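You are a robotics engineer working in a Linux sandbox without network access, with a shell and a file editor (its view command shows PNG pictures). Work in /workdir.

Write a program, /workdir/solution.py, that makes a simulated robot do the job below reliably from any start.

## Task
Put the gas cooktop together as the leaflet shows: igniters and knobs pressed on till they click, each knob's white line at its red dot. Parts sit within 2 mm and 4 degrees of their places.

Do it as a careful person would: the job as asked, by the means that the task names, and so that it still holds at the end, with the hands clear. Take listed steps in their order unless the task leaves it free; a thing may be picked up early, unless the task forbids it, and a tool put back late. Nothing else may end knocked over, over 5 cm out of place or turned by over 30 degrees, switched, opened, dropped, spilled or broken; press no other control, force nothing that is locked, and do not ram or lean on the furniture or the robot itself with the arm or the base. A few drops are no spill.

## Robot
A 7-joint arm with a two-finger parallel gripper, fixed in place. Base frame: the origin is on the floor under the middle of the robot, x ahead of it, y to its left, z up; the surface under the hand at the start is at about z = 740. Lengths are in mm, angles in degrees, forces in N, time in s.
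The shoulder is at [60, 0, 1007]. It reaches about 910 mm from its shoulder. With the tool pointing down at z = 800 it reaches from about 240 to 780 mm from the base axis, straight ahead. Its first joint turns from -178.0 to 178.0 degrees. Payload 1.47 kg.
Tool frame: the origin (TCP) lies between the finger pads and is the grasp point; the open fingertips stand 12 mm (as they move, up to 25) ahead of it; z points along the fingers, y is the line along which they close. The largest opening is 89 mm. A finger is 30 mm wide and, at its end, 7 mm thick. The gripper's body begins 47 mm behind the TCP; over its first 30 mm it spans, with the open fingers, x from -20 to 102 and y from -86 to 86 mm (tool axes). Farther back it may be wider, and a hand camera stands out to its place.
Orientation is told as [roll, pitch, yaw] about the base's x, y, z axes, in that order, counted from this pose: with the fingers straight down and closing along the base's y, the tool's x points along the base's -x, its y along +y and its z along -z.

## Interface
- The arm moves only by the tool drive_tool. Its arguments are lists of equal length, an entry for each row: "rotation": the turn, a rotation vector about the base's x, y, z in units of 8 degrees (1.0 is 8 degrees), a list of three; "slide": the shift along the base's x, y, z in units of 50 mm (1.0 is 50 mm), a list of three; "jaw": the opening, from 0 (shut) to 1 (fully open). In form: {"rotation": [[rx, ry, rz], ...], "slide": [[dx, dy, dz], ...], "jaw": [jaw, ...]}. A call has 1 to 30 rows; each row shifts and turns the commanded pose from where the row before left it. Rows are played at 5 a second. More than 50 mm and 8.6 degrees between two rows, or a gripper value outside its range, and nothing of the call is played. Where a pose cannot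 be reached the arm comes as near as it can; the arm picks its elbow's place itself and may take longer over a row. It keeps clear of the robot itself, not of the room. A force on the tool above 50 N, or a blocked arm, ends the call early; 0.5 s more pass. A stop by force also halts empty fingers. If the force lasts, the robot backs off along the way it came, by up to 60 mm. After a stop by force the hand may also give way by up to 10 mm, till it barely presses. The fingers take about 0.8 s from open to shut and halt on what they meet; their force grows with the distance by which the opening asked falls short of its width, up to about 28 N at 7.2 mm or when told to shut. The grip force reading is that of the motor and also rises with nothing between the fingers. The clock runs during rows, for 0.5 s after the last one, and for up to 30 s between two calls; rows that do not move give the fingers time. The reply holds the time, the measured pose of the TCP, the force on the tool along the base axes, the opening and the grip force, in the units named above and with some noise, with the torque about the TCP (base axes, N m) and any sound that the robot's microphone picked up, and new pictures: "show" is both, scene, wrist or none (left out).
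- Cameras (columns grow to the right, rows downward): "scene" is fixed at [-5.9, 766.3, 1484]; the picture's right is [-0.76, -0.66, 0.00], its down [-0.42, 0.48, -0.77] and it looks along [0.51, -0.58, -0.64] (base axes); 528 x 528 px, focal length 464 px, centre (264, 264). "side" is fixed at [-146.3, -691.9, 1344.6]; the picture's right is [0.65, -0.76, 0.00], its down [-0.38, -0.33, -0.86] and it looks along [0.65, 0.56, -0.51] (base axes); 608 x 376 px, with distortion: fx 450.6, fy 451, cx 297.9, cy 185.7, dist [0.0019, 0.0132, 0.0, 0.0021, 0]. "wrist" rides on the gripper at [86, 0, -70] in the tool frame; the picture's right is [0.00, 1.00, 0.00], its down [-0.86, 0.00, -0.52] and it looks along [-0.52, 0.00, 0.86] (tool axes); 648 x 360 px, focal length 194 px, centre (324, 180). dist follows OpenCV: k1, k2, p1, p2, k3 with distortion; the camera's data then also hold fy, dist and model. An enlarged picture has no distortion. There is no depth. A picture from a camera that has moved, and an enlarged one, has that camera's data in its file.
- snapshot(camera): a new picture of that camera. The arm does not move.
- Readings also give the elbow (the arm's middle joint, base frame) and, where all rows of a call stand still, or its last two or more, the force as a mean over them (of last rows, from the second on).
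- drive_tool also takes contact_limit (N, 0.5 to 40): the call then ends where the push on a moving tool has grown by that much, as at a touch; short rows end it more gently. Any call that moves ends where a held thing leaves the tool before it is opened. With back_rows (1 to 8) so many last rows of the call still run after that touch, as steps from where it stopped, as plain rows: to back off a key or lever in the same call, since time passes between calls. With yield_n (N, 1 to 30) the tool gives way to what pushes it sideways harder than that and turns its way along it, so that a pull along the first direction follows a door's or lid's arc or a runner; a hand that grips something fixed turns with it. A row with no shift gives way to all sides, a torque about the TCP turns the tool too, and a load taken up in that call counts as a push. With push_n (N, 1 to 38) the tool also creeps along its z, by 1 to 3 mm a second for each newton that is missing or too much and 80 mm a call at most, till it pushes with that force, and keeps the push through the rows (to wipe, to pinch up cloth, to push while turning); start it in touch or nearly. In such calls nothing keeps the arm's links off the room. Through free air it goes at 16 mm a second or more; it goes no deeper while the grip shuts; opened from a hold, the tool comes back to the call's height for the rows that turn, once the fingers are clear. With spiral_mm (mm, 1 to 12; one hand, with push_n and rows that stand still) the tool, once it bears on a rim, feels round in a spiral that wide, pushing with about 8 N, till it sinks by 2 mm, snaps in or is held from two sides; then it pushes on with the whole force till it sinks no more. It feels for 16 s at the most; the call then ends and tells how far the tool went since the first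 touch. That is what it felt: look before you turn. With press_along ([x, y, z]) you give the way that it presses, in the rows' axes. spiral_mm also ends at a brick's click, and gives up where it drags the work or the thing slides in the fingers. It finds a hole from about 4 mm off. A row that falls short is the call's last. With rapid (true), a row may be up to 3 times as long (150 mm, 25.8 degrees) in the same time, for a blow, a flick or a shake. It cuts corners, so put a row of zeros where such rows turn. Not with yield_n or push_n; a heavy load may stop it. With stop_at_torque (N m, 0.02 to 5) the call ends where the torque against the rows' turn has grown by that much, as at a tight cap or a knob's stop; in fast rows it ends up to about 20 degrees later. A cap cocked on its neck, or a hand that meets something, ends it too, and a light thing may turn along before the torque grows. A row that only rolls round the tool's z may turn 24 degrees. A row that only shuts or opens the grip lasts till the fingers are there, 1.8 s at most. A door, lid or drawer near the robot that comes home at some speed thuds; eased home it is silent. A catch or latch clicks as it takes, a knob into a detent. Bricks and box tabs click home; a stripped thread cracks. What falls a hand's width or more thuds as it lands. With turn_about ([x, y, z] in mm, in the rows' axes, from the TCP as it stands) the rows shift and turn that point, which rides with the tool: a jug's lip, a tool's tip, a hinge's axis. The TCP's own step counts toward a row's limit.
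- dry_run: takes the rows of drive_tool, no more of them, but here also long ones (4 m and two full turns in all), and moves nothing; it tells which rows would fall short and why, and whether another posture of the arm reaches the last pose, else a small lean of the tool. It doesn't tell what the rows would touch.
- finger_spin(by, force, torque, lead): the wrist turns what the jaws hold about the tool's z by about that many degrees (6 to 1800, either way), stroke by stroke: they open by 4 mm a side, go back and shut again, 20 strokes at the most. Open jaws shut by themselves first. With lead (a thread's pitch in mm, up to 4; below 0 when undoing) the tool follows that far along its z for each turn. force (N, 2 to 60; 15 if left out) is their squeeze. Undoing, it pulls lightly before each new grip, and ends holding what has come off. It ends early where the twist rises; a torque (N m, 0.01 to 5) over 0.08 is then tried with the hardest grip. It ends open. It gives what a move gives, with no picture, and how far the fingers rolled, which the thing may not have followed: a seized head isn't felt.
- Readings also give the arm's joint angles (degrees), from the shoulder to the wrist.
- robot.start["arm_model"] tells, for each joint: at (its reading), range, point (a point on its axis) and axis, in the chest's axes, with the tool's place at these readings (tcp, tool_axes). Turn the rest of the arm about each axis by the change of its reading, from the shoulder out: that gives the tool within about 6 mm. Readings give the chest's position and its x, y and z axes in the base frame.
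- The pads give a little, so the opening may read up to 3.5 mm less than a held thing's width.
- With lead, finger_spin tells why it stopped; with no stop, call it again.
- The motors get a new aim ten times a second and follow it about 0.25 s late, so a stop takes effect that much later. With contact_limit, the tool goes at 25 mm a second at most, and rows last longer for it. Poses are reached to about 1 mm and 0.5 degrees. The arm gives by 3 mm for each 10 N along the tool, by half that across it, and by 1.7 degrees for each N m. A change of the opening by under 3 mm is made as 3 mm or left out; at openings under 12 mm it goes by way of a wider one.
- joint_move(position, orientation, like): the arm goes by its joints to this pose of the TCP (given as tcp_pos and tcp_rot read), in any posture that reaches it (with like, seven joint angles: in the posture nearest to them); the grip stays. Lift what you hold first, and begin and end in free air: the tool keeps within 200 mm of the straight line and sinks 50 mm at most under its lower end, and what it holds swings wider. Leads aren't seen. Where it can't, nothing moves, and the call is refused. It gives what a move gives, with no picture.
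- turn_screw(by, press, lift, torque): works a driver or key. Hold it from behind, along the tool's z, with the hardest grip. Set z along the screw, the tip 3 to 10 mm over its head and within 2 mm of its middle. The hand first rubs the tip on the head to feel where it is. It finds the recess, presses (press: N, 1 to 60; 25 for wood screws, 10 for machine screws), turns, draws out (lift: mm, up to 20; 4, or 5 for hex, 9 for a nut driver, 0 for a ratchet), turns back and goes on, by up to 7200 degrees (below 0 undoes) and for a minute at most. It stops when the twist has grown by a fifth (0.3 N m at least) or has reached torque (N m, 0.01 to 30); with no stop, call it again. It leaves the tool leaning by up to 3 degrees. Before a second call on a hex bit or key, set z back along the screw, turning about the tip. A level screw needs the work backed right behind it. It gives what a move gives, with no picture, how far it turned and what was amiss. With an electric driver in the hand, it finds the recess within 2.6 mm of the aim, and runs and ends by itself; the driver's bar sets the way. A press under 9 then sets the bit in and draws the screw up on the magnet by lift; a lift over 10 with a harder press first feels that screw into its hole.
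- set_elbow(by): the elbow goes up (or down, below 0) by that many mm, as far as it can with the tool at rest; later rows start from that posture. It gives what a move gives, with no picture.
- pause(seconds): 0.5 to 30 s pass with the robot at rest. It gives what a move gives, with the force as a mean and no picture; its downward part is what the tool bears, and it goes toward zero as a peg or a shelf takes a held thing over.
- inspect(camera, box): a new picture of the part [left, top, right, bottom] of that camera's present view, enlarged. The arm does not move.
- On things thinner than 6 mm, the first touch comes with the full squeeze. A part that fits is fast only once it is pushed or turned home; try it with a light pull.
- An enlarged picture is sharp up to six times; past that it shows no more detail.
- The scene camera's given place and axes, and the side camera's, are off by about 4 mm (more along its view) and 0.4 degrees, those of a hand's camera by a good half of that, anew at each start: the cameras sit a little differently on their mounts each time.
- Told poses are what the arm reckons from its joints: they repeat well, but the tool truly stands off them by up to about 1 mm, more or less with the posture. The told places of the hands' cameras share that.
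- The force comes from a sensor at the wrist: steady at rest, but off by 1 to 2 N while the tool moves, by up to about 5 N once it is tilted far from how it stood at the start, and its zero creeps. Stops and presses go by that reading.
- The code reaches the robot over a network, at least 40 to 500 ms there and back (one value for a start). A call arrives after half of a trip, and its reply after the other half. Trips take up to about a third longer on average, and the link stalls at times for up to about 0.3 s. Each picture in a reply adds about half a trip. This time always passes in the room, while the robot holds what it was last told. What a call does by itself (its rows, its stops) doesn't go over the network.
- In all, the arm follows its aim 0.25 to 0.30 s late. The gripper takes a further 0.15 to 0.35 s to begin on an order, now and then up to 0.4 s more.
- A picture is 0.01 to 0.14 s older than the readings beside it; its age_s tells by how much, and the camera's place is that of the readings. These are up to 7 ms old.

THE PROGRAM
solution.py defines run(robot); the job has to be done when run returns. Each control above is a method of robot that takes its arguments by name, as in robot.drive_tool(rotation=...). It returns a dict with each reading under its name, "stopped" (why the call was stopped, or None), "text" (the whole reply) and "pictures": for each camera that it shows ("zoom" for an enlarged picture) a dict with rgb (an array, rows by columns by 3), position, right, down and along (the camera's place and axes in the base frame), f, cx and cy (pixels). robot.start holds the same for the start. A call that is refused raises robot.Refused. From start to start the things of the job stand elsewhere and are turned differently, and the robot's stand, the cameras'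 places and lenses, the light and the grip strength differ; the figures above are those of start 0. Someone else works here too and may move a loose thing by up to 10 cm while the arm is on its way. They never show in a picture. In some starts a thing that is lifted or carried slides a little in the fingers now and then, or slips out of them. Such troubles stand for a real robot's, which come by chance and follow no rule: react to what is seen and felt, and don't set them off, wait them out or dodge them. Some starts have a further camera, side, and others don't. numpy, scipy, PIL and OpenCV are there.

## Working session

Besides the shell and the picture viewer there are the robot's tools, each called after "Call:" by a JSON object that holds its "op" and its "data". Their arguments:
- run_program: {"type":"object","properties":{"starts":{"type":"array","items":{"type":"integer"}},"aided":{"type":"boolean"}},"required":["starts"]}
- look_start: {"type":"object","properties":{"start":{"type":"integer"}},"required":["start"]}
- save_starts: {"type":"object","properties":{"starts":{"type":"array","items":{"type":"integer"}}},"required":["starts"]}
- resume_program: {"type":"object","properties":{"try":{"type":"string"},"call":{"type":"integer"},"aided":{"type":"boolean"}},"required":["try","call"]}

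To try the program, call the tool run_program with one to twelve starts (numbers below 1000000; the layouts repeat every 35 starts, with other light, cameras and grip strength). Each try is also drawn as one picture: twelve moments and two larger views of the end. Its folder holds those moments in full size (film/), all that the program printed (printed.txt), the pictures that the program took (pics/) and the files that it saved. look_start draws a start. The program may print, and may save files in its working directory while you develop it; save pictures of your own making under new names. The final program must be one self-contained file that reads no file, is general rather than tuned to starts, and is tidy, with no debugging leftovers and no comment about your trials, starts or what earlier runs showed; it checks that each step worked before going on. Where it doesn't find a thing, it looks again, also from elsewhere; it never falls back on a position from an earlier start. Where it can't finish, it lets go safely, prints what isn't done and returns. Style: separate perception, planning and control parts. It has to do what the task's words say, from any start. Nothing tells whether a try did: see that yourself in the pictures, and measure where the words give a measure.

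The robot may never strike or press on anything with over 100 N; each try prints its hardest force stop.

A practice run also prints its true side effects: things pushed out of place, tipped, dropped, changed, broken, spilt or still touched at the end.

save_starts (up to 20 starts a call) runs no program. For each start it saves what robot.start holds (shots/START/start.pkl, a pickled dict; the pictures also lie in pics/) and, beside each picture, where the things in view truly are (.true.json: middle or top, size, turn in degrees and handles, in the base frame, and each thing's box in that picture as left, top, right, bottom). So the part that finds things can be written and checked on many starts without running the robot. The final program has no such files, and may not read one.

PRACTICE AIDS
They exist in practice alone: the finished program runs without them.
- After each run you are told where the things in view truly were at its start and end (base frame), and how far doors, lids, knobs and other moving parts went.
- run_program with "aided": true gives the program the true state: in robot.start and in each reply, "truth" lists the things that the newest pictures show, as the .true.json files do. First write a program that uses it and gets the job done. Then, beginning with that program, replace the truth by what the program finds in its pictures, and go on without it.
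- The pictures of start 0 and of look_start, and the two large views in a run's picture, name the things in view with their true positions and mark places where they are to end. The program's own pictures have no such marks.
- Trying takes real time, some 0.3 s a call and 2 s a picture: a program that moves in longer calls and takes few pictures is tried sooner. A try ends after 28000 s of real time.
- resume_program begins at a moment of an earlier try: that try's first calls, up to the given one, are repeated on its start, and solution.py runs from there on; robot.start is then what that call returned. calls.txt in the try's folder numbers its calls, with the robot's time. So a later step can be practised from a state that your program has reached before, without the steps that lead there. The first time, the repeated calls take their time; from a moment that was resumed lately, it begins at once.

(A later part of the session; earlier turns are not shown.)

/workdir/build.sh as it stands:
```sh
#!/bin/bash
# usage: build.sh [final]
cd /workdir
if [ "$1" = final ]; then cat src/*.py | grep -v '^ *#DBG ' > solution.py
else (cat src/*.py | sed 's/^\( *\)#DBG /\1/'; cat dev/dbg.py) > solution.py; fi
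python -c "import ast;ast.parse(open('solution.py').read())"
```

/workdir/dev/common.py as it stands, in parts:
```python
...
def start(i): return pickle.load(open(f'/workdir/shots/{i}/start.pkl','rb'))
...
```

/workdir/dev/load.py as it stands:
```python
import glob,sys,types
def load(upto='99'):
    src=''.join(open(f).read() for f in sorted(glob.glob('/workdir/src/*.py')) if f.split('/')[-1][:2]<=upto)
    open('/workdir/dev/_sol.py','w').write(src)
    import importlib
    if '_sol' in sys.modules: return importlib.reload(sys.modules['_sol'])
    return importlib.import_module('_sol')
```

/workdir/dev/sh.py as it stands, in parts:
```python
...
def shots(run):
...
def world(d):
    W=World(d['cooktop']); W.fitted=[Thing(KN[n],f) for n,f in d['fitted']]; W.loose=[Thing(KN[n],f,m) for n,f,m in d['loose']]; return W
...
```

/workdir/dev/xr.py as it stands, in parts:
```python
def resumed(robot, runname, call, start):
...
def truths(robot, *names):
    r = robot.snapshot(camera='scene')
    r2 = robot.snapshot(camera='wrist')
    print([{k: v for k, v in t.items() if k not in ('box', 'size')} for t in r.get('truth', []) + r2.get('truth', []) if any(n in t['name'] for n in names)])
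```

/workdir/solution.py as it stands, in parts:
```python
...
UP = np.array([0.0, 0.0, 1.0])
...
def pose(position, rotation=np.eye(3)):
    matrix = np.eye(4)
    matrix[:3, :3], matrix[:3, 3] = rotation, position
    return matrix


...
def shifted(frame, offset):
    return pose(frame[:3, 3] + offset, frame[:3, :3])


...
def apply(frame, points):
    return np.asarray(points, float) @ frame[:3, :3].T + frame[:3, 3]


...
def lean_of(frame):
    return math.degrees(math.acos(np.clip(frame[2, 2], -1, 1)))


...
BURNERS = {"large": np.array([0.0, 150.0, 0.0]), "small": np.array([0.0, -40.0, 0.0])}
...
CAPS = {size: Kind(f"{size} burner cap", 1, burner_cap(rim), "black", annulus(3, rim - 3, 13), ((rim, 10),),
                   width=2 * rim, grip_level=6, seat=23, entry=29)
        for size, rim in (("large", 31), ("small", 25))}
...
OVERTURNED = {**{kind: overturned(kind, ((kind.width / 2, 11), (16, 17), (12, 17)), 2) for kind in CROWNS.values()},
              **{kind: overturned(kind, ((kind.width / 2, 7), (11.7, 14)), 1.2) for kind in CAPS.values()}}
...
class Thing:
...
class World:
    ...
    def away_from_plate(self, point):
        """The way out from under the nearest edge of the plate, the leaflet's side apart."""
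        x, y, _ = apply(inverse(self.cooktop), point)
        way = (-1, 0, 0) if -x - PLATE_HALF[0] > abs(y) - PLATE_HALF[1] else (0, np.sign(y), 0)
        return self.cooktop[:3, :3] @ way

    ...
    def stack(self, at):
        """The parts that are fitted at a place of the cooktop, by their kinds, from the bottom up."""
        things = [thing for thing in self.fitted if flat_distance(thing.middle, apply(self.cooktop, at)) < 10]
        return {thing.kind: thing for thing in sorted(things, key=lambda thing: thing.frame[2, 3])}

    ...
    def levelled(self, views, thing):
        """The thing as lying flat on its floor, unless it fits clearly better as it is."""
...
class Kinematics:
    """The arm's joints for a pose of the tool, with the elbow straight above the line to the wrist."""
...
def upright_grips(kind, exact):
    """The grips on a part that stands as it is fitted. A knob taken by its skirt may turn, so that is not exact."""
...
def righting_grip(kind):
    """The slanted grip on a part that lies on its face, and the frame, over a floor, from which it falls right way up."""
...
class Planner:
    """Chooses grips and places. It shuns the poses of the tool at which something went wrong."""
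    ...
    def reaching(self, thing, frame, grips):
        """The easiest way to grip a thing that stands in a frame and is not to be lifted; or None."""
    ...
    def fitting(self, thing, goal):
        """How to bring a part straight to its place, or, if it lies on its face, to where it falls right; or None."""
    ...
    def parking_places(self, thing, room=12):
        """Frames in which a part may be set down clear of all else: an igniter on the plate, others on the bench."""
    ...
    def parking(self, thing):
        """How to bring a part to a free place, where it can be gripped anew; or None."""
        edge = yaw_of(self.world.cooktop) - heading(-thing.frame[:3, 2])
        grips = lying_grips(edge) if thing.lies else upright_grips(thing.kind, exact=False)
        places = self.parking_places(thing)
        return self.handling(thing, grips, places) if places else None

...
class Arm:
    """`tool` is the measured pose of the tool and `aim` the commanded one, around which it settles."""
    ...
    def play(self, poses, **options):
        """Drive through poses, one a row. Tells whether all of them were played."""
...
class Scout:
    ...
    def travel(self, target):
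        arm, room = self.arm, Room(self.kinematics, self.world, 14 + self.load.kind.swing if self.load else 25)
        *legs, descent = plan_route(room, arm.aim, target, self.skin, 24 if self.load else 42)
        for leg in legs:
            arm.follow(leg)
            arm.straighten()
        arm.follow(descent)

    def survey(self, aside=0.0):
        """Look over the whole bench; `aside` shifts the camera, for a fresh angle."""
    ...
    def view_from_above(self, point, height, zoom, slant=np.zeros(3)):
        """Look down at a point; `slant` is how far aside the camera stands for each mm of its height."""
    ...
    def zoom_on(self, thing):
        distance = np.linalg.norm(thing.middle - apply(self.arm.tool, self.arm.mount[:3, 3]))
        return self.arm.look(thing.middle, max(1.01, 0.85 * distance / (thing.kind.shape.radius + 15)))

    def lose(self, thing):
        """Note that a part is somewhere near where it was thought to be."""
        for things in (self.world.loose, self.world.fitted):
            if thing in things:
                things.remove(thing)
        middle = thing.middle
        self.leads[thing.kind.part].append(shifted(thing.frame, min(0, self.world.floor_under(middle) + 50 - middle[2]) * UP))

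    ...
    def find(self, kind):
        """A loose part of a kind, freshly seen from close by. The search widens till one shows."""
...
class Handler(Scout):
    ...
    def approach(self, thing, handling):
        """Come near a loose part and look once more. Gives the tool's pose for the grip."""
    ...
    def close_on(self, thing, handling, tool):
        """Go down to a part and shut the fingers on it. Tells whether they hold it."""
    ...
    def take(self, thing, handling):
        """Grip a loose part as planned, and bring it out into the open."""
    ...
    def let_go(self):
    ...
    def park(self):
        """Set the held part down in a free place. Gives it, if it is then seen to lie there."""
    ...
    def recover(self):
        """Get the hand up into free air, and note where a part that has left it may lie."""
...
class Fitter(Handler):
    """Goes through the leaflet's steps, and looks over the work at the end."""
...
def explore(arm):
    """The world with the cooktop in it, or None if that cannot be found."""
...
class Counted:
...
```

```bash
cd /workdir; ls runs/036_start6 runs/036_start6/pics | head -30; grep -n "cap" runs/036_start6/out.txt | head -40; grep -n "burner \|nudge\|roll " runs/036_start8/out.txt | tail -20; cat dev/ev.py; cat dev/o.sh; cat dev/o1.py; cat dev/xr.py; cat dev/x6.py; cat dev/sh.py
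```

```text
runs/036_start6:
calls.txt
film.png
out.txt
printed.txt
shots.pkl
solution.py
85:248  take large burner cap [-197.  380.  -33.] m 0.96 cost 0.0 open 74 w 62 at [ 0.  0. 27.] lean 0 roll -3 -1
94:273  take small burner cap [-265. -122.  -32.] m 0.78 cost 0.4 open 62 w 50 at [ 0.  0. 29.] lean 0 roll -2 0
100:284 SETBACK small burner cap it slipped out of the fingers
105:291   lead small burner cap [-108.  -73.   -1.] 250 (array([-173.6,  -77.9,  -32.9]), 0, 0.89)
109:298   lead small burner cap [-174.  -78.  -32.] 230 (array([-173.3,  -78.2,  -32.1]), 0, 0.84)
110:298  take small burner cap [-173.  -78.  -32.] m 0.84 cost 0.3 open 62 w 50 at [ 0.  0. 24.] lean 0 roll 16 6
112:301 SETBACK small burner cap it no longer shows where it lay
116:309   lead small burner cap [-173.  -78.  -39.] 250 (array([-173.4,  -78.5,  -32.2]), 0, 0.85)
117:309  take small burner cap [-173.  -79.  -32.] m 0.85 cost 0.3 open 62 w 50 at [ 0.  0. 24.] lean 0 roll 16 6
123:324  take small burner cap [-121. -323.  -32.] m 0.77 cost 2.8 open 62 w 50 at [-10.   0.  25.] lean 62 roll 77 -40
128:333 SETBACK small burner cap it slipped out of the fingers
136:343   lead small burner cap [-122. -327.  -39.] 250 None
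143:350   lead small burner cap [-122. -255.  -39.] 230 None
151:358   lead small burner cap [-122. -326.  -39.] 380 None
161:391   lead small burner cap [60. -0. -0.] 250 None
169:404   lead small burner cap [-25.  -1. -39.] 230 None
175:411   lead small burner cap [60.  0.  0.] 380 None
181:417   lead small burner cap [ 40. 200.  -1.] 250 None
187:423   lead small burner cap [ 40. 255. -39.] 230 (array([-11. , 263.8,   4.1]), 54, 0.81)
188:423 SETBACK small burner cap there was no room to grip it
194:429   lead small burner cap [-11. 263. -40.] 250 None
199:435   lead small burner cap [-11. 255. -40.] 230 (array([-10.7, 268.4,  10.3]), 53, 0.77)
200:435 SETBACK small burner cap there was no room to grip it
206:441   lead small burner cap [-11. 268. -40.] 250 None
212:447   lead small burner cap [-11. 255. -40.] 230 (array([-31.3, 262. ,   2. ]), 54, 0.76)
213:447 SETBACK small burner cap there was no room to grip it
219:453   lead small burner cap [-31. 262. -40.] 250 None
225:460   lead small burner cap [-32. 255. -40.] 230 (array([-30.5, 265.7,   6.9]), 54, 0.75)
226:460 SETBACK small burner cap there was no room to grip it
232:466   lead small burner cap [-30. 265. -39.] 250 None
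238:472   lead small burner cap [-30. 255. -39.] 230 (array([-66.7, 263.5,   4. ]), 54, 0.77)
239:472  take small burner cap [-67. 264.   4.] m 0.77 cost 4.9 open 62 w 50 at [ 8.  0. 29.] lean 54 roll 57 0
244:483 SETBACK small burner cap the fingers did not get hold of it
250:490   lead small burner cap [-67. 263. -40.] 250 (array([-165.2,  224.5,    5.7]), 39, 0.58)
257:498   lead small burner cap [-166.  225.    5.] 230 None
263:505   lead small burner cap [-66. 255. -40.] 230 (array([-64.6, 264.7,   4.7]), 53, 0.82)
264:505  take small burner cap [-65. 265.   5.] m 0.82 cost 9.9 open 62 w 50 at [ 8.  0. 29.] lean 53 roll 56 0
268:515 SETBACK small burner cap the fingers did not get hold of it
275:523   lead small burner cap [-65. 265. -40.] 250 (array([-164.1,  226.1,   15.1]), 42, 0.64)
283:532   lead small burner cap [-164.  226.   15.] 230 None
61:188  take large burner crown [-56. 495. -31.] m 0.92 cost 0.0 open 74 w 62 at [ 0.  0. 28.] lean 0 roll 5 -4
72:215  take small burner crown [ -21. -470.  -31.] m 0.85 cost 1.0 open 62 w 50 at [ 0.  0. 30.] lean 0 roll 4 -4
81:239  take large burner cap [-225.  412.  -32.] m 0.96 cost 0.0 open 74 w 62 at [ 0.  0. 27.] lean 0 roll -2 -4
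92:265  take small burner cap [-222. -457.  -33.] m 0.90 cost 0.0 open 62 w 50 at [ 0.  0. 29.] lean 0 roll -3 -4
101:288  take knob seal [-229.  -41.  -35.] m 0.93 cost 0.4 open 38 w 26 at [ 0.  0. 28.] lean 0 roll 1 0
109:309  take knob seal [-182.  -35.  -35.] m 0.94 cost 0.2 open 38 w 26 at [ 0.  0. 28.] lean 0 roll -1 5
119:333  take knob collar [-199. -161.  -34.] m 0.86 cost 0.2 open 64 w 52 at [ 0.  0. 25.] lean 0 roll -2 0
129:357  take knob collar [-210. -358.  -34.] m 0.91 cost 0.0 open 64 w 52 at [ 0.  0. 25.] lean 0 roll 0 5
138:380  take burner knob [-215.  317.  -26.] m 0.88 cost 3.5 open 23 w 11 at [ 0.  0. 41.] lean 0 roll -152 20
153:411  take burner knob [-186.  141.  -26.] m 0.94 cost 1.7 open 19 w 11 at [ 4.  0. 41.] lean 0 roll 8 24
169:440  take pan support [228. 401. -13.] m 0.86 cost 1.8 open 18 w 6 at [-53.   0.  62.] lean 25 roll 13 81
180:471  take pan support [ 191. -401.  -14.] m 0.84 cost 1.8 open 18 w 6 at [-53.   0.  62.] lean 25 roll -8 -90
192:498   burner large 0.0 [-1.3  1. ]
193:498  nudge large burner cap [ 1.3 -1.   0.   0.   0.   0. ] None
197:501   burner large 0.0 [-1.3  1. ]
198:501  nudge large burner cap [ 1.3 -1.   0.   0.   0.   0. ] None
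202:502   burner large 0.0 [-1.3  1.1]
203:502  nudge large burner cap [ 1.3 -1.1  0.   0.   0.   0. ] None
207:503   burner large 0.0 [-1.2  1.1]
211:506   burner small 0.0 [ 0.  -0.1]
"""usage: ev.py RUNPREFIX : short digest of the notable events of each try"""
import glob,sys,re
for p in sorted(glob.glob(f'/workdir/runs/{sys.argv[1]}*')):
    L=open(p+'/out.txt').read().splitlines(); ev=[]; k=''
    for l in L:
        t=re.sub(r'\s+',' ',l).strip(); n,_,b=t.partition(' ')
        if b.startswith('take'):
            k=b.split('[')[0][5:].strip(); c=float(re.search(r'cost ([\d.]+)',b)[1])
            if c>9: ev.append(f'{n} cost {c} {k}')
        if b.startswith(('SETBACK','SHORT','REFUSED','refind','troubled','END')) or (b.startswith('SURVEY') and int(n)>60) or (b.startswith('STOP') and 'left the tool' not in b): ev.append(t[:70])
        if b.startswith('lead') and b.endswith('None'): ev.append(f'{n} lead-none')
        if b.startswith('rub 3.6'): ev.append(f'{n} rub3.6 {k}')
        if b.startswith('pressed'):
            f=float(re.findall(r'-?[\d.]+',b)[3])
            if f>36 or 'snap' not in b: ev.append(t)
        m=re.match(r'(again|check|parked) ([\d.]+)',b)
        if m and float(m[2])<0.66: ev.append(f'{t} {k}')
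        if b.startswith('check'):
            v=[float(x) for x in re.findall(r'-?[\d.]+',b)[1:]]
            if max(map(abs,v[:2]))>1.9 or abs(v[2])>1.4: ev.append(f'{t} {k}')
        if b.startswith('held'):
            v=[float(x) for x in re.findall(r'-?[\d.]+',b)]
            best=max(v[0],v[7]) if len(v)>7 else v[0]
            if best<0.68 or (len(v)>7 and v[7]>v[0]+.05 and max(map(abs,v[8:]))>3.5): ev.append(f'{n} held {v[0]} {v[7:]} {k}')
    print(p.split('/')[-1],'|'.join(ev))
#!/bin/bash
# usage: o.sh run from to [width]
awk -v a=${2:-0} -v b=${3:-99999} '$1>=a && $1<=b' /workdir/runs/$1/out.txt | grep -v -e straighten -e '  push' | sed 's/  */ /g; s/\[ /[/g; s/ \]/]/g; s/-0\.\([] ]\)/0\1/g; s/\([0-9]\)\.\([] ]\)/\1\2/g' | cut -c1-${4:-130}
from sh import *
import time
S.say=lambda *a:None
# twin against proper kind, on all search pairs for crowns and caps
def pairs(run):
    S_=shots(run); L=open(f'/workdir/runs/{run}/out.txt').read().splitlines(); cs=list(S_)
    for l in L:
        t=l.split()
        if len(t)>4 and t[1]=='lead' and t[4] in('crown','cap'):
            c=int(t[0]); i=cs.index(c)
            import re
            at=np.array([float(x) for x in re.findall(r'-?[\d.]+',l.split('[')[1].split(']')[0])])
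            yield c,KN[' '.join(t[2:5])],S_[cs[i-1]],S_[c],at
def test(run,c,kind,a,b,at):
    W=world(b); W.fitted=[t for t in W.fitted if t.kind is not kind]; W.loose=[t for t in W.loose if t.kind is not kind]
    vs=[view(a),view(b)]; p=apply(W.cooktop,at); out=[]
    for k in (kind,OVERTURNED[kind]):
        t0=time.time(); t=W.find_stray(vs,k,p,pose(p))
        out.append('None' if t is None else f'{np.round(apply(inverse(W.cooktop),t.middle))} l{lean_of(t.frame):.0f} m{t.match:.2f} e{t.evidence:.0f} {time.time()-t0:.0f}s')
    print(run,c,kind.name,' | '.join(out),flush=True)
if __name__=='__main__':
    S_=shots('026_start27'); k=KN['large burner crown']
    cs=list(S_)
    for c in (286,299,305,335): test('026',c,k,S_[cs[cs.index(c)-1]],S_[c],np.array([0,150,0.]))
    for run in sorted(os.listdir('/workdir/runs')):
        if run[:3] in('019','020','023','025'):
            for x in pairs(run): test(run,*x)


def resumed(robot, runname, call, start):
    S = pickle.load(open(f'/workdir/runs/{runname}/shots.pkl', 'rb')); d = [s for s in S if s['call'] == call][0]
    st = dict(pickle.load(open(f'/workdir/shots/{start}/start.pkl', 'rb'))); st.update({k: v for k, v in robot.start.items() if k != 'pictures'})
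    c = Counted(robot); c.start = st
    arm = Arm(c); arm.mount = d['mount']
    KN = {k.name: k for k in KINDS}
    W = World(d['cooktop']); W.fitted = [Thing(KN[n], f) for n, f in d['fitted']]; W.loose = [Thing(KN[n], f, m) for n, f, m in d['loose']]
    f = Fitter(arm, W)
    if d['load']: f.load = Thing(KN[d['load'][0]], d['load'][1]); arm.jaw = 0
    return f, arm, W
def truths(robot, *names):
    r = robot.snapshot(camera='scene')
    r2 = robot.snapshot(camera='wrist')
    print([{k: v for k, v in t.items() if k not in ('box', 'size')} for t in r.get('truth', []) + r2.get('truth', []) if any(n in t['name'] for n in names)])


def yaws(robot, size):
    r = robot.snapshot(camera='wrist')
    return [(t['name'][-4:], t['centre'][:2], t['yaw']) for t in r.get('truth', []) if size in t['name']]
def run(robot):
    f, arm, W = resumed(robot, '032_start33', 578, 33)
    yaw = yaw_of(W.cooktop)
    at = BURNERS['large']; flange = 51
    centre = apply(W.cooktop, at)
    for side, half, by in ((0, 15, 3), (0, 15, -3), (90, 7, 3), (90, 7, -3)):
        out = towards(yaw + 135)
        tool = fingertips_at(centre + (flange + half + 3) * out + 0.8 * UP, hand_down(yaw - 45 + side), 0)
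        arm.jaw = 0
        f.travel(shifted(tool, 60 * UP)); arm.set_jaw(0)
        print('before', yaws(robot, 'large'))
        arm.glide(shifted(tool, 5 * UP)); arm.weigh(); arm.sounds = ''
        print('touch', arm.touch(shifted(tool, -4 * UP), 3, 1), round(arm.tool[2, 3] - tool[2, 3], 1), arm.push)
        arm.follow([pose(arm.tool[:3, 3] + 0.8 * UP, arm.aim[:3, :3])]); arm.weigh()
        print('rim', arm.touch(shifted(arm.aim, -8 * out), 3, 0.8), round((arm.tool - tool)[:3, 3] @ out, 1), arm.push, change_between(tool, arm.tool)[:3])
        arm.follow([shifted(arm.aim, -1.0 * out)]); print('bear', arm.push)
        pivot = apply(inverse(arm.aim), centre)
        arm.play([moved(arm.aim, np.r_[0, 0, 0, 0, 0, by * s], pivot) for s in (0.2, 0.4, 0.6, 0.8, 1, 1)])
        print('turned', change_between(tool, arm.tool), arm.push, arm.sounds)
        arm.follow([shifted(arm.aim, 4 * out)]); arm.rise(60)
        print('after', yaws(robot, 'large'))
        f.view_from_above(apply(W.cooktop, at + [25, 0, 0]), 230, 4)
from hdr import *
import os,sys
KN={k.name:k for k in KINDS}
def shots(run):
    path=f'/workdir/runs/{run}'
    L=pickle.load(open(path+'/shots.pkl','rb'))
    fs=[f for f in sorted(glob.glob(path+'/pics/*.png')) if not os.path.basename(f).startswith('000')]
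    fs=fs[len(fs)-len(L):] if len(fs)>=len(L) else fs
    out={}
    for f,d in zip(fs,L):
        d['file']=f; out[d['call']]=d
    return out
def view(d,mask=True):
    p=loadpic(d['file']); v=View(p,told_camera(p) if abs(d['mount'][0,3])<40 else d['tool'],d['mount'])
    if mask: v.mask(hand_shape(round(d['opening'])),d['tool'])
    return v
def world(d):
    W=World(d['cooktop']); W.fitted=[Thing(KN[n],f) for n,f in d['fitted']]; W.loose=[Thing(KN[n],f,m) for n,f,m in d['loose']]; return W
def overlay(d,after=None,k=1):
    v=view(d,False); items=[]; e=after or d
    if e['cooktop'] is not None:
        items=[b for b in world(e).bodies() if b[0] is not LEAFLET]
    if e['load']: items.append((KN[e['load'][0]].shape,d['tool']@e['load'][1]))
    im=draw(v,items,k); cv2.putText(im,f"{d['call']} {d['tag']}",(4,14),0,0.45,(255,255,0),1); return im
if __name__=='__main__':
    S_=shots(sys.argv[1])
    if len(sys.argv)==2:
        print(' | '.join(f"{c} {d['tag']}" for c,d in S_.items()))
    else:
        cs=list(S_); ims=[]
        for a in sys.argv[2:]:
            raw=a.endswith('r'); nxt=a.endswith('n'); c=int(a.rstrip('rn')); d=S_[c]
            ims.append((view(d).rgb*255).astype('u1') if raw else overlay(d,S_[cs[cs.index(c)+1]] if nxt else None))
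        sheet(ims,2,'/tmp/a.png')ls: cannot access 'runs/036_start6/pics': No such file or directory
```

```bash
cd /workdir; cat src/10_geometry.py src/40_view.py src/42_fit.py
```

```text
import collections
import contextlib
import functools
import itertools
import math
from dataclasses import dataclass, replace

import cv2
import numpy as np
from scipy import ndimage, optimize
from scipy.spatial.transform import Rotation


# ----------------------------------------------------------------------------
# Geometry (mm and degrees; a pose is a 4 x 4 matrix)
# ----------------------------------------------------------------------------

UP = np.array([0.0, 0.0, 1.0])
FINGERS_DOWN = np.diag([-1.0, 1.0, -1.0])


def unit(v):
    return v / (np.linalg.norm(v, axis=-1, keepdims=True) + 1e-12)


def wrap(angle, period=360.0):
    return (angle + period / 2) % period - period / 2


def heading(v):
    return math.degrees(math.atan2(v[1], v[0]))


def towards(angle):
    return np.array([math.cos(math.radians(angle)), math.sin(math.radians(angle)), 0.0])


def turn(rotation_vector):
    return cv2.Rodrigues(np.radians(np.asarray(rotation_vector, float)))[0]


def turn_between(start, end):
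    """The rotation vector that takes one orientation to another."""
    return Rotation.from_matrix(end @ start.T).as_rotvec(degrees=True)


def pose(position, rotation=np.eye(3)):
    matrix = np.eye(4)
    matrix[:3, :3], matrix[:3, 3] = rotation, position
    return matrix


def upright(position, yaw=0.0):
    return pose(position, turn(yaw * UP))


def shifted(frame, offset):
    return pose(frame[:3, 3] + offset, frame[:3, :3])


def inverse(frame):
    return pose(-frame[:3, :3].T @ frame[:3, 3], frame[:3, :3].T)


def apply(frame, points):
    return np.asarray(points, float) @ frame[:3, :3].T + frame[:3, 3]


def yaw_of(frame):
    return heading(frame[:3, 0])


def lean_of(frame):
    return math.degrees(math.acos(np.clip(frame[2, 2], -1, 1)))


def flat_distance(a, b):
    return float(np.hypot(*(np.asarray(a)[:2] - np.asarray(b)[:2])))


def moved(frame, change, pivot=(0, 0, 0)):
    """A frame after a shift and a turn (six numbers, base axes) about a point of its own."""
    rotation = turn(change[3:]) @ frame[:3, :3]
    return pose(apply(frame, pivot) + change[:3] - rotation @ np.asarray(pivot, float), rotation)


def change_between(start, end):
    return np.r_[end[:3, 3] - start[:3, 3], turn_between(start[:3, :3], end[:3, :3])]


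def hand_down(camera_side, lean=0.0):
    """Fingers down, the camera towards a heading; a positive lean raises the camera."""
    return turn((camera_side + 180) * UP) @ turn([0, lean, 0]) @ FINGERS_DOWN


# ----------------------------------------------------------------------------
# Perception: pictures, and fitting shapes to the edges in them
# ----------------------------------------------------------------------------

def sample(image, pixels):
    """Bilinear values of an image at an array of (column, row) places."""
    flat = np.asarray(pixels, np.float32).reshape(-1, 2)
    width = 1024
    padded = np.zeros((max(1, -(-len(flat) // width)) * width, 2), np.float32)
    padded[:len(flat)] = flat
    values = cv2.remap(image, padded.reshape(-1, width, 2), None, cv2.INTER_LINEAR)
    return values.reshape(len(padded), -1)[:len(flat)].reshape(np.shape(pixels)[:-1] + image.shape[2:])


def slopes(image):
    return cv2.Scharr(image, cv2.CV_32F, 1, 0) / 32, cv2.Scharr(image, cv2.CV_32F, 0, 1) / 32


def told_camera(picture):
    axes = np.array([picture["right"], picture["down"], picture["along"]], float).T
    return pose(picture["position"], Rotation.from_matrix(axes).as_matrix())


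class View:
    """A picture from the hand's camera. `mount` is the camera's pose in the frame of the tool."""

    EDGE_HALF = 0.015

    def __init__(self, picture, tool, mount):
        self.tool = tool
        self.focal = float(picture["f"])
        self.centre = np.array([picture["cx"], picture["cy"]], float) - 0.5
        self.rgb = np.asarray(picture["rgb"], np.float32) / 255
        self.size = np.array(self.rgb.shape[1::-1])
        self.masked = np.zeros(self.rgb.shape[:2], np.float32)
        self.soft = cv2.GaussianBlur(np.sqrt(self.rgb + 0.02), (0, 0), 0.7)
        self.slopes = slopes(self.soft)
        self.remount(mount)

    def remount(self, mount):
        self.frame = self.tool @ mount
        self.back = inverse(self.frame)
        self.eye = self.frame[:3, 3]

    def project(self, points):
        local = apply(self.back, points)
        return self.centre + self.focal * local[..., :2] / np.maximum(local[..., 2:], 1e-3)

    def pixel_size(self, points):
        return np.abs(apply(self.back, points)[..., 2]) / self.focal

    def on_plane(self, pixels, height):
        rays = np.concatenate([(pixels - self.centre) / self.focal, np.ones(np.shape(pixels)[:-1] + (1,))], -1)
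        rays = rays @ self.frame[:3, :3].T
        return self.eye + rays * ((height - self.eye[2]) / rays[..., 2:])

    def mask(self, shape, frame):
        """Leave out the part of the picture that a near thing covers."""
        for skin in shape.skins:
            points = apply(frame, skin)
            points = points[apply(self.back, points)[:, 2] > 20]
            if len(points) > 2:
                hull = cv2.convexHull(np.round(self.project(points)).astype(np.int32))
                cv2.fillConvexPoly(self.masked, hull, 1)
                cv2.polylines(self.masked, [hull], True, 1, round(self.focal / 40))

    def shows(self, pixels):
        inside = ((pixels > 2) & (pixels < self.size - 3)).all(-1)
        return inside & (sample(self.masked, np.clip(pixels, -9, 9999)) == 0)

    def sees(self, points, in_front):
        """Which points are in the picture, with none of some bodies before them."""
        seen = self.shows(self.project(points))
        for shape, frame in in_front:
            back = inverse(frame)
            seen &= ~shape.hides(apply(back, points), apply(back, self.eye))
        return seen

    def colours(self, points, in_front):
        return sample(self.rgb, self.project(points[self.sees(points, in_front)]))

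    def edge_strength(self, pixels, normals):
        """How much the picture changes across, rather than along, an edge."""
        gx, gy = (sample(slope, pixels) for slope in self.slopes)
        nx, ny = normals[..., :1], normals[..., 1:]
        across = np.linalg.norm(gx * nx + gy * ny, axis=-1)
        along = np.linalg.norm(gy * nx - gx * ny, axis=-1)
        return np.maximum(across - along, 0)

    def edge_score(self, pixels, normals):
        strength = self.edge_strength(pixels, normals)
        return strength ** 2 / (strength ** 2 + self.EDGE_HALF ** 2)

    def crispness(self, pixels, normals):
        """Like edge_score, but a mere shading, which is as strong beside the edge, counts for nothing."""
        offsets = np.array([-3.5, -0.7, 0, 0.7, 3.5])
        strength = self.edge_strength(pixels[:, None] + offsets[:, None] * normals[:, None], normals[:, None])
        crest = np.maximum(strength[:, 1:4].max(1) - strength[:, [0, 4]].min(1), 0)
        return crest ** 2 / (crest ** 2 + (0.8 * self.EDGE_HALF) ** 2)

    def outline(self, shape, frame, in_front=()):
        """A shape's visible edge points (own frame), with their pixels and normals in the picture."""
        points, tangents = shape.edges(apply(inverse(frame), self.eye))
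        seen = self.sees(apply(frame, points), in_front)
        points, tangents = points[seen], tangents[seen]
        pixels = self.project(apply(frame, points))
        along = self.project(apply(frame, points + 0.1 * tangents)) - pixels
        return points, pixels, unit(along @ [[0, 1], [-1, 0]])

    def nearest_edges(self, pixels, normals, reach):
        """For each pixel, the offset along its normal to the likeliest edge, and that edge's weight."""
        offsets = np.arange(-math.ceil(reach) - 1, math.ceil(reach) + 1.01, 0.5)
        strength = self.edge_strength(pixels[:, None] + offsets[:, None] * normals[:, None], normals[:, None])
        strength = ndimage.gaussian_filter1d(strength, 0.8, axis=1)
        before, here, after = strength[:, :-2], strength[:, 1:-1], strength[:, 2:]
        weight = here ** 2 / (here ** 2 + self.EDGE_HALF ** 2) * ((here >= before) & (here > after))
        best = (weight * np.exp(-(offsets[1:-1] / reach) ** 2)).argmax(1)
        pick = np.arange(len(pixels)), best
        bend = before[pick] - 2 * here[pick] + after[pick]
        fine = np.clip(0.25 * (before[pick] - after[pick]) / np.minimum(bend, -1e-9), -0.25, 0.25)
        return offsets[1:-1][best] + fine, weight[pick]


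def robust_step(rows, misses, weights, scale, prior):
    """Reweighted least squares for rows @ step = misses; `prior` holds each unknown near zero."""
    step = np.zeros(rows.shape[1])
    for _ in range(4):
        weight = weights / (1 + ((misses - rows @ step) / scale) ** 2)
        step = np.linalg.solve(rows.T @ (rows * weight[:, None]) + np.diag(prior), rows.T @ (weight * misses))
    return step


SLIDE, SLIDE_TURN, ANYWHERE = (0, 1), (0, 1, 5), (0, 1, 2, 3, 4, 5)


def edge_match(views, shape, frame, in_front=()):
    """The share of a shape's visible edges that the pictures confirm (0 to 1)."""
    scores = []
    for view in views:
        _, pixels, normals = view.outline(shape, frame, in_front)
        scores.append(view.crispness(pixels, normals))
    scores = np.concatenate(scores)
    return float(scores.sum() / (len(scores) + 5))


def best_shift(views, shape, frame, shifts, in_front=()):
    """The frame moved by that one of the shifts at which its edges show best."""
    total = np.zeros(len(shifts))
    for view in views:
        points, _, normals = view.outline(shape, frame, in_front)
        every = max(1, len(points) // 200)
        pixels = view.project(apply(frame, points[::every]) + shifts[:, None])
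        total += (view.edge_score(pixels, normals[::every]) * view.shows(pixels)).sum(1) * every
    return shifted(frame, shifts[total.argmax()])


def fit(views, shape, frame, free=SLIDE, reaches=(1.2, 0.8, 0.5, 0.4), in_front=(), axes=np.eye(3), pivot=(0, 0, 0)):
    """Draw a shape onto the nearest edges. `free` numbers the shifts and turns along `axes` that may change."""
    changes = np.kron(np.eye(2), axes.T)[list(free)]
    for reach in reaches:
        rows, misses, weights = [], [], []
        for view in views:
            points, pixels, normals = view.outline(shape, frame, in_front)
            if len(points) < 6:
                continue
            span = max(1.2, reach / float(np.median(view.pixel_size(apply(frame, points)))))
            offsets, weight = view.nearest_edges(pixels, normals, span)
            nudged = [view.project(apply(moved(frame, 0.01 * change, pivot), points)) for change in changes]
            rows.append(np.stack([((n - pixels) * normals).sum(1) * 100 for n in nudged], 1) / span)
            misses.append(offsets / span)
            weights.append(weight)
        if not rows:
            break
        step = robust_step(*map(np.concatenate, (rows, misses, weights)), 0.35, np.full(len(changes), 0.3))
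        frame = moved(frame, step @ changes, pivot)
    return frame
```

```bash
cd /workdir; dev/o.sh 036_start6 270 345 200; sed -n 278,336p runs/036_start6/calls.txt | cut -c1-160
```

```text
273 take small burner cap [-265 -122 -32] m 0.78 cost 0.4 open 62 w 50 at [0 0 29] lean 0 roll -2 0
279 again 0.84 [0.2 -0.1 0]
282 down False [0.3 0 0.5]
283 shut 50.0 27.9
284 STOP stopped in row 14: the held thing left the tool; the commanded pose is now the measured one
284 SETBACK small burner cap it slipped out of the fingers
285 fell at [-108 -73 18] 
291 cooktop 0.89 1522 [-0.2 0.1 0.7 0]
291 stray [([-174.0, -79.0, -34.0], 7, 0.93, True), ([-171.0, -77.0, -26.0], 2, 0.81, False), ([-108.0, -73.0, 25.0], 0, 0.0, False)]
291 stray [([-173.0, -78.0, -29.0], 8, 0.92, True), ([-173.0, -78.0, -29.0], 8, 0.92, True), ([-108.0, -73.0, 25.0], 0, 0.0, False)]
291 lead small burner cap [-108 -73 -1] 250 (array([-173.6, -77.9, -32.9]), 0, 0.89)
298 cooktop 0.93 779 [0 0.2 -0.8 0.2]
298 stray [([-173.0, -79.0, -34.0], 5, 0.88, True), ([-173.0, -79.0, -34.0], 5, 0.88, True), ([-173.0, -79.0, -33.0], 5, 0.88, True)]
298 stray [([-173.0, -78.0, -30.0], 7, 0.88, True), ([-173.0, -78.0, -30.0], 7, 0.88, True), ([-173.0, -78.0, -30.0], 7, 0.88, True)]
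298 lead small burner cap [-174 -78 -32] 230 (array([-173.3, -78.2, -32.1]), 0, 0.84)
298 take small burner cap [-173 -78 -32] m 0.84 cost 0.3 open 62 w 50 at [0 0 24] lean 0 roll 16 6
301 again 0.54 [-0.8 0.1 0]
301 SETBACK small burner cap it no longer shows where it lay
309 cooktop 0.92 897 [0.4 -0.4 0.1 -0.2]
309 stray [([-190.0, -229.0, -35.0], 2, 0.92, False), ([-173.0, -79.0, -34.0], 6, 0.9, True), ([-174.0, -79.0, -35.0], 8, 0.89, False)]
309 stray [([-173.0, -78.0, -30.0], 8, 0.89, True), ([-173.0, -78.0, -30.0], 8, 0.89, True), ([-173.0, -78.0, -30.0], 8, 0.89, True)]
309 lead small burner cap [-173 -78 -39] 250 (array([-173.4, -78.5, -32.2]), 0, 0.85)
309 take small burner cap [-173 -79 -32] m 0.85 cost 0.3 open 62 w 50 at [0 0 24] lean 0 roll 16 6
312 again 0.55 [-0.7 0.4 0]
315 down False [-0.7 -0.9 0.6]
316 shut 50.0 27.9
320 landed [-1.1 -1.5 1.1]
324 parked 0.77 [-1.3 -0.3 -0.1]
324 take small burner cap [-121 -323 -32] m 0.77 cost 2.8 open 62 w 50 at [-10 0 25] lean 62 roll 77 -40
328 again 0.76 [0.5 0.5 0]
331 down False [-0.5 -1.2 0.5]
332 shut 50.0 27.6
333 STOP stopped in row 7: the held thing left the tool; the commanded pose is now the measured one
333 SETBACK small burner cap it slipped out of the fingers
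334 fell at [-122 -326 -7] 
343 cooktop 0.92 609 [-0.2 0.9 -0.5 0.1]
343 stray [([-122.0, -326.0, -0.0], 2, 0.0, False), ([-190.0, -231.0, -35.0], 4, 0.0, False), ([-189.0, -319.0, -36.0], 4, 0.0, False)]
343 stray [([-190.0, -319.0, -34.0], 5, 0.77, False), ([-192.0, -319.0, -37.0], 5, 0.0, False), ([-190.0, -231.0, -36.0], 3, 0.0, False)]
343 stray [([-188.0, -321.0, -31.0], 7, 0.76, False), ([-122.0, -327.0, 0.0], 2, 0.0, False), ([-190.0, -232.0, -31.0], 4, 0.0, False)]
343 stray [([-189.0, -319.0, -32.0], 9, 0.77, False), ([-188.0, -320.0, -31.0], 7, 0.75, False), ([-188.0, -320.0, -30.0], 9, 0.74, False)]
343 lead small burner cap [-122 -327 -39] 250 None
278 496.1 s pause
279 496.2 s inspect
280 497.7 s drive_tool
281 501.1 s drive_tool
282 503.2 s drive_tool
283 505.4 s drive_tool
284 508.9 s drive_tool
285 510.7 s drive_tool
286 512.4 s drive_tool
287 513.5 s pause
288 513.6 s inspect
289 515.4 s drive_tool
290 516.5 s pause
291 516.6 s inspect
292 520.6 s drive_tool
293 521.6 s pause
294 521.7 s inspect
295 524.1 s drive_tool
296 526.3 s drive_tool
297 527.4 s pause
298 527.5 s inspect
299 531.9 s drive_tool
300 533.0 s pause
301 533.1 s inspect
302 535.0 s drive_tool
303 536.9 s drive_tool
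304 538.0 s pause
305 538.1 s inspect
306 540.5 s drive_tool
307 542.7 s drive_tool
308 543.8 s pause
309 543.9 s inspect
310 548.6 s drive_tool
311 549.7 s pause
312 549.8 s inspect
313 551.2 s drive_tool
314 554.7 s drive_tool
315 556.7 s drive_tool
316 558.5 s drive_tool
317 560.5 s drive_tool
318 564.9 s drive_tool
319 566.7 s drive_tool
320 571.1 s drive_tool
321 573.0 s drive_tool
322 575.0 s drive_tool
323 576.1 s pause
324 576.2 s inspect
325 579.0 s drive_tool
326 581.4 s drive_tool
327 582.5 s pause
328 582.7 s inspect
329 584.2 s drive_tool
330 587.7 s drive_tool
331 589.7 s drive_tool
332 591.8 s drive_tool
333 593.6 s drive_tool
334 595.4 s drive_tool
335 597.7 s drive_tool
336 600.0 s drive_tool
```

```bash
cd /workdir; cat > dev/x7.py <<'E'


def run(robot):
    f, arm, W = resumed(robot, '036_start6', 291, 6)
    truths(robot, 'cap')
    p = apply(W.cooktop, (-173.4, -78.4, -32))
    for slant in (0, 0.5, 1.0):
        v = f.view_from_above(p, 200, 4, slant * W.away_from_plate(p))
    truths(robot, 'cap')
E
./build.sh; cat dev/xr.py dev/x7.py >> solution.py; cat dev/hdr.py
```

```text
from common import *
from load import load; S=load(); globals().update({k:v for k,v in vars(S).items() if not k.startswith('__')})
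np.set_printoptions(precision=2,suppress=True,linewidth=170)
def draw(v,items,k=1,crop=None):
    im=cv2.resize((v.rgb*255).astype('u1'),None,fx=k,fy=k,interpolation=cv2.INTER_CUBIC)
    for it in items:
        _,px,_=v.outline(*it)
        for p in px: 
            x,y=np.round((p+0.5)*k-0.5).astype(int); im[y,x]=(0,255,0)
    if crop is not None:
        c,w=crop; c=(v.project(c)*k).astype(int); im=np.pad(im,((w,w),(w,w),(0,0))); c=np.clip(c,0,np.array(im.shape[1::-1])-2*w)
        im=im[c[1]:c[1]+2*w,c[0]:c[0]+2*w]
    return im
```

Call:
{"op": "resume_program", "data": {"try": "036_start6", "call": 291, "aided": true}}

```text
start 6: the program crashed; ended at 532 s after 14 calls; force stops 0; side effects: none; picture: runs/037_start6/film.png
truly, at the start (base frame, mm): large burner base middle [482.0, 397.0, 749.0], turned -90.0 degrees; large burner crown middle [468.0, 513.0, 749.0], turned 55.0 degrees; large burner cap middle [373.0, 421.0, 747.0], turned -77.0 degrees; pan support middle [741.0, 439.0, 766.0], turned 162.0 degrees; knob seal middle [350.0, 10.0, 744.0], turned -11.0 degrees; knob collar middle [380.0, -278.0, 745.0], turned -166.0 degrees; small burner base middle [526.0, -394.0, 749.0], turned -54.0 degrees; small burner crown middle [372.0, -441.0, 749.0], turned 79.0 degrees; small burner cap middle [305.0, -80.0, 747.0], turned 114.0 degrees; pan support middle [799.0, -358.0, 766.0], turned -109.0 degrees; knob seal middle [370.0, -55.0, 744.0], turned -82.0 degrees; knob collar middle [381.0, -188.0, 745.0], turned -97.0 degrees; igniter middle [337.0, 60.0, 744.0], turned -177.0 degrees; burner knob middle [387.0, 260.0, 753.0], turned 82.0 degrees; igniter middle [337.0, 115.0, 744.0], turned 2.0 degrees; burner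 knob middle [351.0, 181.0, 753.0], turned -7.0 degrees
truly, at the end (base frame, mm): large burner base middle [571.0, 192.0, 788.0], turned -89.0 degrees; large burner crown middle [571.0, 192.0, 799.0], turned 25.0 degrees; large burner cap middle [571.0, 192.0, 809.0], turned -107.0 degrees; pan support middle [741.0, 439.0, 766.0], turned 162.0 degrees; knob seal middle [350.0, 10.0, 744.0], turned -11.0 degrees; knob collar middle [380.0, -278.0, 745.0], turned -166.0 degrees; small burner base middle [571.0, 2.0, 788.0], turned -90.0 degrees; small burner crown middle [571.0, 1.0, 799.0], turned 126.0 degrees; small burner cap middle [397.0, -37.0, 750.0], turned 56.0 degrees; pan support middle [799.0, -358.0, 766.0], turned -109.0 degrees; knob seal middle [369.0, -56.0, 745.0], turned -81.0 degrees; knob collar middle [381.0, -188.0, 745.0], turned -97.0 degrees; igniter middle [604.0, 2.0, 795.0], turned 26.0 degrees; burner knob middle [387.0, 260.0, 753.0], turned 82.0 degrees; igniter middle [610.0, 192.0, 795.0], turned 47.0 degrees; burner knob middle [351.0, 181.0, 753.0], turned -7.0 degrees
[{'name': 'large burner cap', 'centre': [571.0, 192.0, 809.0], 'yaw': -107.0, 'tilt': 0, 'foot_top_z': [802.0, 816.0]}, {'name': 'small burner cap', 'centre': [397.0, -37.0, 750.0], 'yaw': 56.0, 'tilt': 166, 'foot_top_z': [736.0, 764.0]}, {'name': 'large burner cap', 'centre': [571.0, 192.0, 809.0], 'yaw': -107.0, 'tilt': 0, 'foot_top_z': [802.0, 816.0]}, {'name': 'small burner cap', 'centre': [397.0, -37.0, 750.0], 'yaw': 56.0, 'tilt': 166, 'foot_top_z': [736.0, 764.0]}]
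Traceback (most recent call last):
  File "solution.py", line 2574, in run
    v = f.view_from_above(p, 200, 4, slant * W.away_from_plate(p))
  File "solution.py", line 1935, in view_from_above
    self.travel(best[1])
    ~~~~~~~~~~~^^^^^^^^^
  File "solution.py", line 1900, in travel
    arm.follow(leg)
    ~~~~~~~~~~^^^^^
  File "solution.py", line 1705, in follow
    raise Setback("the arm did not get where it was sent")
<run_path>.Setback: the arm did not get where it was sent
```

```bash
cd /workdir; cat > dev/x8.py <<'E'


def tilt_of(robot, name):
    r = robot.snapshot(camera='wrist')
    return [(t['centre'], t['tilt']) for t in r.get('truth', []) if t['name'] == name]
def run(robot):
    arm = Arm(Counted(robot)); W = explore(arm); f = Fitter(arm, W); f.survey()
    for kind in CAPS.values():
        for i in range(9):
            try:
                thing = f.find(kind)
                print(kind.name, i, 'over' if thing.kind.righted else 'up', round(lean_of(thing.frame)), round(thing.match, 2), np.round(thing.middle), tilt_of(robot, kind.name))
                grip, tipped = righting_grip(thing.kind)
                places = f.planner.parking_places(thing, 35)
                handling = f.planner.handling(thing, [grip], [place @ tipped for place in places]) if places else None
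                if handling is None:
                    f.take(thing, f.planner.parking(thing)); f.park(); print('  parked'); continue
                f.take(thing, handling)
                f.travel(handling.goal @ handling.grip.tool)
                f.lose(f.let_go())
            except Setback as e:
                print('  setback', e); f.recover()
                if f.load: f.park()
            except Hopeless as e:
                print('  hopeless', e); break
E
./build.sh; cat dev/xr.py dev/x8.py >> solution.py
```

```text
(no output)
```

Call:
{"op": "run_program", "data": {"starts": [6,2], "aided": true}}

```text
start 6: the program crashed; ended at 487 s after 242 calls; force stops 0; side effects: none; picture: runs/038_start6/film.png
truly, at the start (base frame, mm): large burner base middle [482.0, 397.0, 749.0], turned -90.0 degrees; large burner crown middle [468.0, 513.0, 749.0], turned 55.0 degrees; large burner cap middle [373.0, 421.0, 747.0], turned -77.0 degrees; pan support middle [741.0, 439.0, 766.0], turned 162.0 degrees; knob seal middle [350.0, 10.0, 744.0], turned -11.0 degrees; knob collar middle [380.0, -278.0, 745.0], turned -166.0 degrees; small burner base middle [526.0, -394.0, 749.0], turned -54.0 degrees; small burner crown middle [372.0, -441.0, 749.0], turned 79.0 degrees; small burner cap middle [305.0, -80.0, 747.0], turned 114.0 degrees; pan support middle [799.0, -358.0, 766.0], turned -109.0 degrees; knob seal middle [370.0, -55.0, 744.0], turned -82.0 degrees; knob collar middle [381.0, -188.0, 745.0], turned -97.0 degrees; igniter middle [337.0, 60.0, 744.0], turned -177.0 degrees; burner knob middle [387.0, 260.0, 753.0], turned 82.0 degrees; igniter middle [337.0, 115.0, 744.0], turned 2.0 degrees; burner knob middle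 [351.0, 181.0, 753.0], turned -7.0 degrees
truly, at the end (base frame, mm): large burner base middle [556.0, 357.0, 749.0], turned -90.0 degrees; large burner crown middle [468.0, 513.0, 749.0], turned 55.0 degrees; large burner cap middle [570.0, 461.0, 725.0], turned 137.0 degrees; pan support middle [741.0, 439.0, 766.0], turned 162.0 degrees; knob seal middle [350.0, 10.0, 744.0], turned -11.0 degrees; knob collar middle [380.0, -278.0, 745.0], turned -166.0 degrees; small burner base middle [526.0, -394.0, 749.0], turned -54.0 degrees; small burner crown middle [372.0, -441.0, 749.0], turned 79.0 degrees; small burner cap middle [305.0, -80.0, 747.0], turned 114.0 degrees; pan support middle [799.0, -358.0, 766.0], turned -109.0 degrees; knob seal middle [370.0, -55.0, 744.0], turned -82.0 degrees; knob collar middle [381.0, -188.0, 745.0], turned -97.0 degrees; igniter middle [337.0, 60.0, 744.0], turned -177.0 degrees; burner knob middle [387.0, 260.0, 753.0], turned 82.0 degrees; igniter middle [337.0, 115.0, 744.0], turned 2.0 degrees; burner knob middle [351.0, 181.0, 753.0], turned -7.0 degrees
large burner cap 0 up 0 0.94 [373. 421. 746.] [([373.0, 421.0, 747.0], 0)]
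large burner cap 1 up 54 0.79 [553. 307. 785.] [([570.0, 461.0, 725.0], 180)]
  setback it no longer shows where it lay
large burner cap 2 up 53 0.77 [554. 311. 790.] [([570.0, 461.0, 725.0], 180)]
  setback the fingers did not get hold of it
large burner cap 3 over 53 0.74 [554. 311. 788.] [([570.0, 461.0, 725.0], 180)]
  setback the fingers did not get hold of it
large burner cap 4 up 54 0.82 [519. 298. 773.] [([570.0, 461.0, 725.0], 180)]
Traceback (most recent call last):
  File "solution.py", line 2583, in run
    f.take(thing, f.planner.parking(thing)); f.park(); print('  parked'); continue
    ~~~~~~^^^^^^^^^^^^^^^^^^^^^^^^^^^^^^^^^
  File "solution.py", line 2130, in take
    arm, grip = self.arm, handling.grip
                          ^^^^^^^^^^^^^
AttributeError: 'NoneType' object has no attribute 'grip'

start 2: the program crashed; ended at 1038 s after 500 calls; force stops 0; side effects: none; picture: runs/038_start2/film.png
truly, at the start (base frame, mm): large burner base middle [529.0, 404.0, 749.0], turned -90.0 degrees; large burner crown middle [487.0, 577.0, 749.0], turned 134.0 degrees; large burner cap middle [408.0, 430.0, 747.0], turned 31.0 degrees; pan support middle [738.0, 421.0, 766.0], turned -14.0 degrees; knob seal middle [426.0, 47.0, 744.0], turned 10.0 degrees; knob collar middle [413.0, -124.0, 745.0], turned -63.0 degrees; small burner base middle [535.0, -290.0, 749.0], turned -62.0 degrees; small burner crown middle [437.0, -412.0, 749.0], turned 91.0 degrees; small burner cap middle [410.0, -335.0, 747.0], turned -4.0 degrees; pan support middle [739.0, -353.0, 766.0], turned 38.0 degrees; knob seal middle [380.0, -5.0, 744.0], turned -76.0 degrees; knob collar middle [428.0, -256.0, 745.0], turned -102.0 degrees; igniter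 middle [404.0, 184.0, 744.0], turned -95.0 degrees; burner knob middle [431.0, 320.0, 753.0], turned -45.0 degrees; igniter middle [453.0, 51.0, 744.0], turned 180.0 degrees; burner knob middle [423.0, 246.0, 753.0], turned -42.0 degrees
truly, at the end (base frame, mm): large burner base middle [529.0, 404.0, 749.0], turned -90.0 degrees; large burner crown middle [487.0, 577.0, 749.0], turned 134.0 degrees; large burner cap middle [431.0, 495.0, 725.0], turned 82.0 degrees; pan support middle [738.0, 421.0, 766.0], turned -14.0 degrees; knob seal middle [426.0, 47.0, 744.0], turned 10.0 degrees; knob collar middle [413.0, -124.0, 745.0], turned -63.0 degrees; small burner base middle [539.0, -293.0, 749.0], turned -60.0 degrees; small burner crown middle [437.0, -412.0, 749.0], turned 91.0 degrees; small burner cap middle [523.0, -408.0, 726.0], turned -62.0 degrees; pan support middle [739.0, -353.0, 766.0], turned 38.0 degrees; knob seal middle [380.0, -5.0, 744.0], turned -76.0 degrees; knob collar middle [433.0, -243.0, 745.0], turned -111.0 degrees; igniter middle [404.0, 184.0, 744.0], turned -95.0 degrees; burner knob middle [431.0, 320.0, 753.0], turned -45.0 degrees; igniter middle [453.0, 51.0, 744.0], turned 180.0 degrees; burner knob middle [423.0, 246.0, 753.0], turned -42.0 degrees
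large burner cap 0 up 0 0.96 [408. 430. 746.] [([408.0, 430.0, 747.0], 0)]
  parked
large burner cap 1 up 0 0.96 [435. 531. 746.] [([434.0, 531.0, 747.0], 0)]
  parked
large burner cap 2 up 0 0.92 [555. 531. 746.] [([555.0, 532.0, 747.0], 0)]
large burner cap 3 up 0 0.61 [ 532. -303.  746.] [([431.0, 495.0, 725.0], 179)]
  setback the fingers did not get hold of it
large burner cap 4 over 52 0.68 [ 534. -225.  792.] [([431.0, 495.0, 725.0], 179)]
  setback it no longer shows where it lay
large burner cap 5 up 39 0.56 [ 517. -279.  763.] [([431.0, 495.0, 725.0], 179)]
  setback the fingers did not get hold of it
large burner cap 6 up 36 0.5 [ 534. -300.  762.] [([431.0, 495.0, 725.0], 179)]
  setback the fingers did not get hold of it
large burner cap 7 up 23 0.5 [ 545. -302.  752.] [([431.0, 495.0, 725.0], 179)]
  setback the fingers did not get hold of it
large burner cap 8 up 53 0.5 [ 539. -294.  771.] [([431.0, 495.0, 725.0], 179)]
  setback the fingers did not get hold of it
small burner cap 0 up 0 0.89 [ 410. -336.  746.] [([410.0, -335.0, 747.0], 0)]
small burner cap 1 up 39 0.54 [ 537. -312.  774.] [([523.0, -408.0, 726.0], 180)]
  setback the fingers did not get hold of it
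small burner cap 2 up 0 0.77 [ 427. -257.  746.] [([523.0, -408.0, 726.0], 180)]
  setback the fingers did not get hold of it
small burner cap 3 up 0 0.8 [ 421. -242.  746.] [([523.0, -408.0, 726.0], 180)]
  setback the arm did not get where it was sent
small burner cap 4 up 52 0.64 [623. 296. 776.] [([523.0, -408.0, 726.0], 180)]
Traceback (most recent call last):
  File "solution.py", line 2583, in run
    f.take(thing, f.planner.parking(thing)); f.park(); print('  parked'); continue
    ~~~~~~^^^^^^^^^^^^^^^^^^^^^^^^^^^^^^^^^
  File "solution.py", line 2130, in take
    arm, grip = self.arm, handling.grip
                          ^^^^^^^^^^^^^
AttributeError: 'NoneType' object has no attribute 'grip'
```

```bash
cd /workdir/dev; cat > n1.py <<'E'
from sh import *
S.say=lambda *a:None
L=pickle.load(open('/workdir/runs/036_start8/shots.pkl','rb')); d=[s for s in L if s['call']==498][0]
W=world(d); K=Kinematics(pickle.load(open('/workdir/shots/8/start.pkl','rb'))); P=Planner(K,W)
for size in BURNERS:
    cap=W.stack(BURNERS[size])[CAPS[size]]
    h=P.reaching(cap,shifted(cap.frame,[-1.3,1,0]),upright_grips(cap.kind,True)); print(h and (h.cost,h.opening,lean_of(h.tool)))
E
cd ..; ./build.sh; cd dev; OMP_NUM_THREADS=1 python n1.py; cd ..; diff <(sed -n '/def nudge/,/def press_again/p' runs/036_start8/solution.py) <(sed -n '/def nudge/,/def press_again/p' solution.py)
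cat > dev/x7.py <<'E'


def run(robot):
    f, arm, W = resumed(robot, '036_start6', 324, 6)
    kind = OVERTURNED[CAPS['small']]
    truths(robot, 'small burner cap')
    thing = W.levelled([f.zoom_on(Thing(kind, W.cooktop @ pose((-121, -323, -39))))], Thing(kind, W.cooktop @ pose((-121, -323, -39)), 0)); W.loose.append(thing)
    print(thing.match, thing.middle)
    handling = f.planner.fitting(thing, W.cooktop)
    tool = f.approach(thing, handling)
    print(thing.middle); truths(robot, 'small burner cap')
    print(f.close_on(thing, handling, tool), arm.opening, arm.force); truths(robot, 'small burner cap')
    f.zoom_on(thing)
    for i in range(6):
        arm.play([shifted(arm.aim, 2 * UP)]); print(arm.tool[:3, 3], arm.opening, arm.force, arm.stopped); truths(robot, 'small burner cap')
    f.zoom_on(thing)
E
cat dev/xr.py dev/x7.py >> solution.py
```

```text
None
None
```

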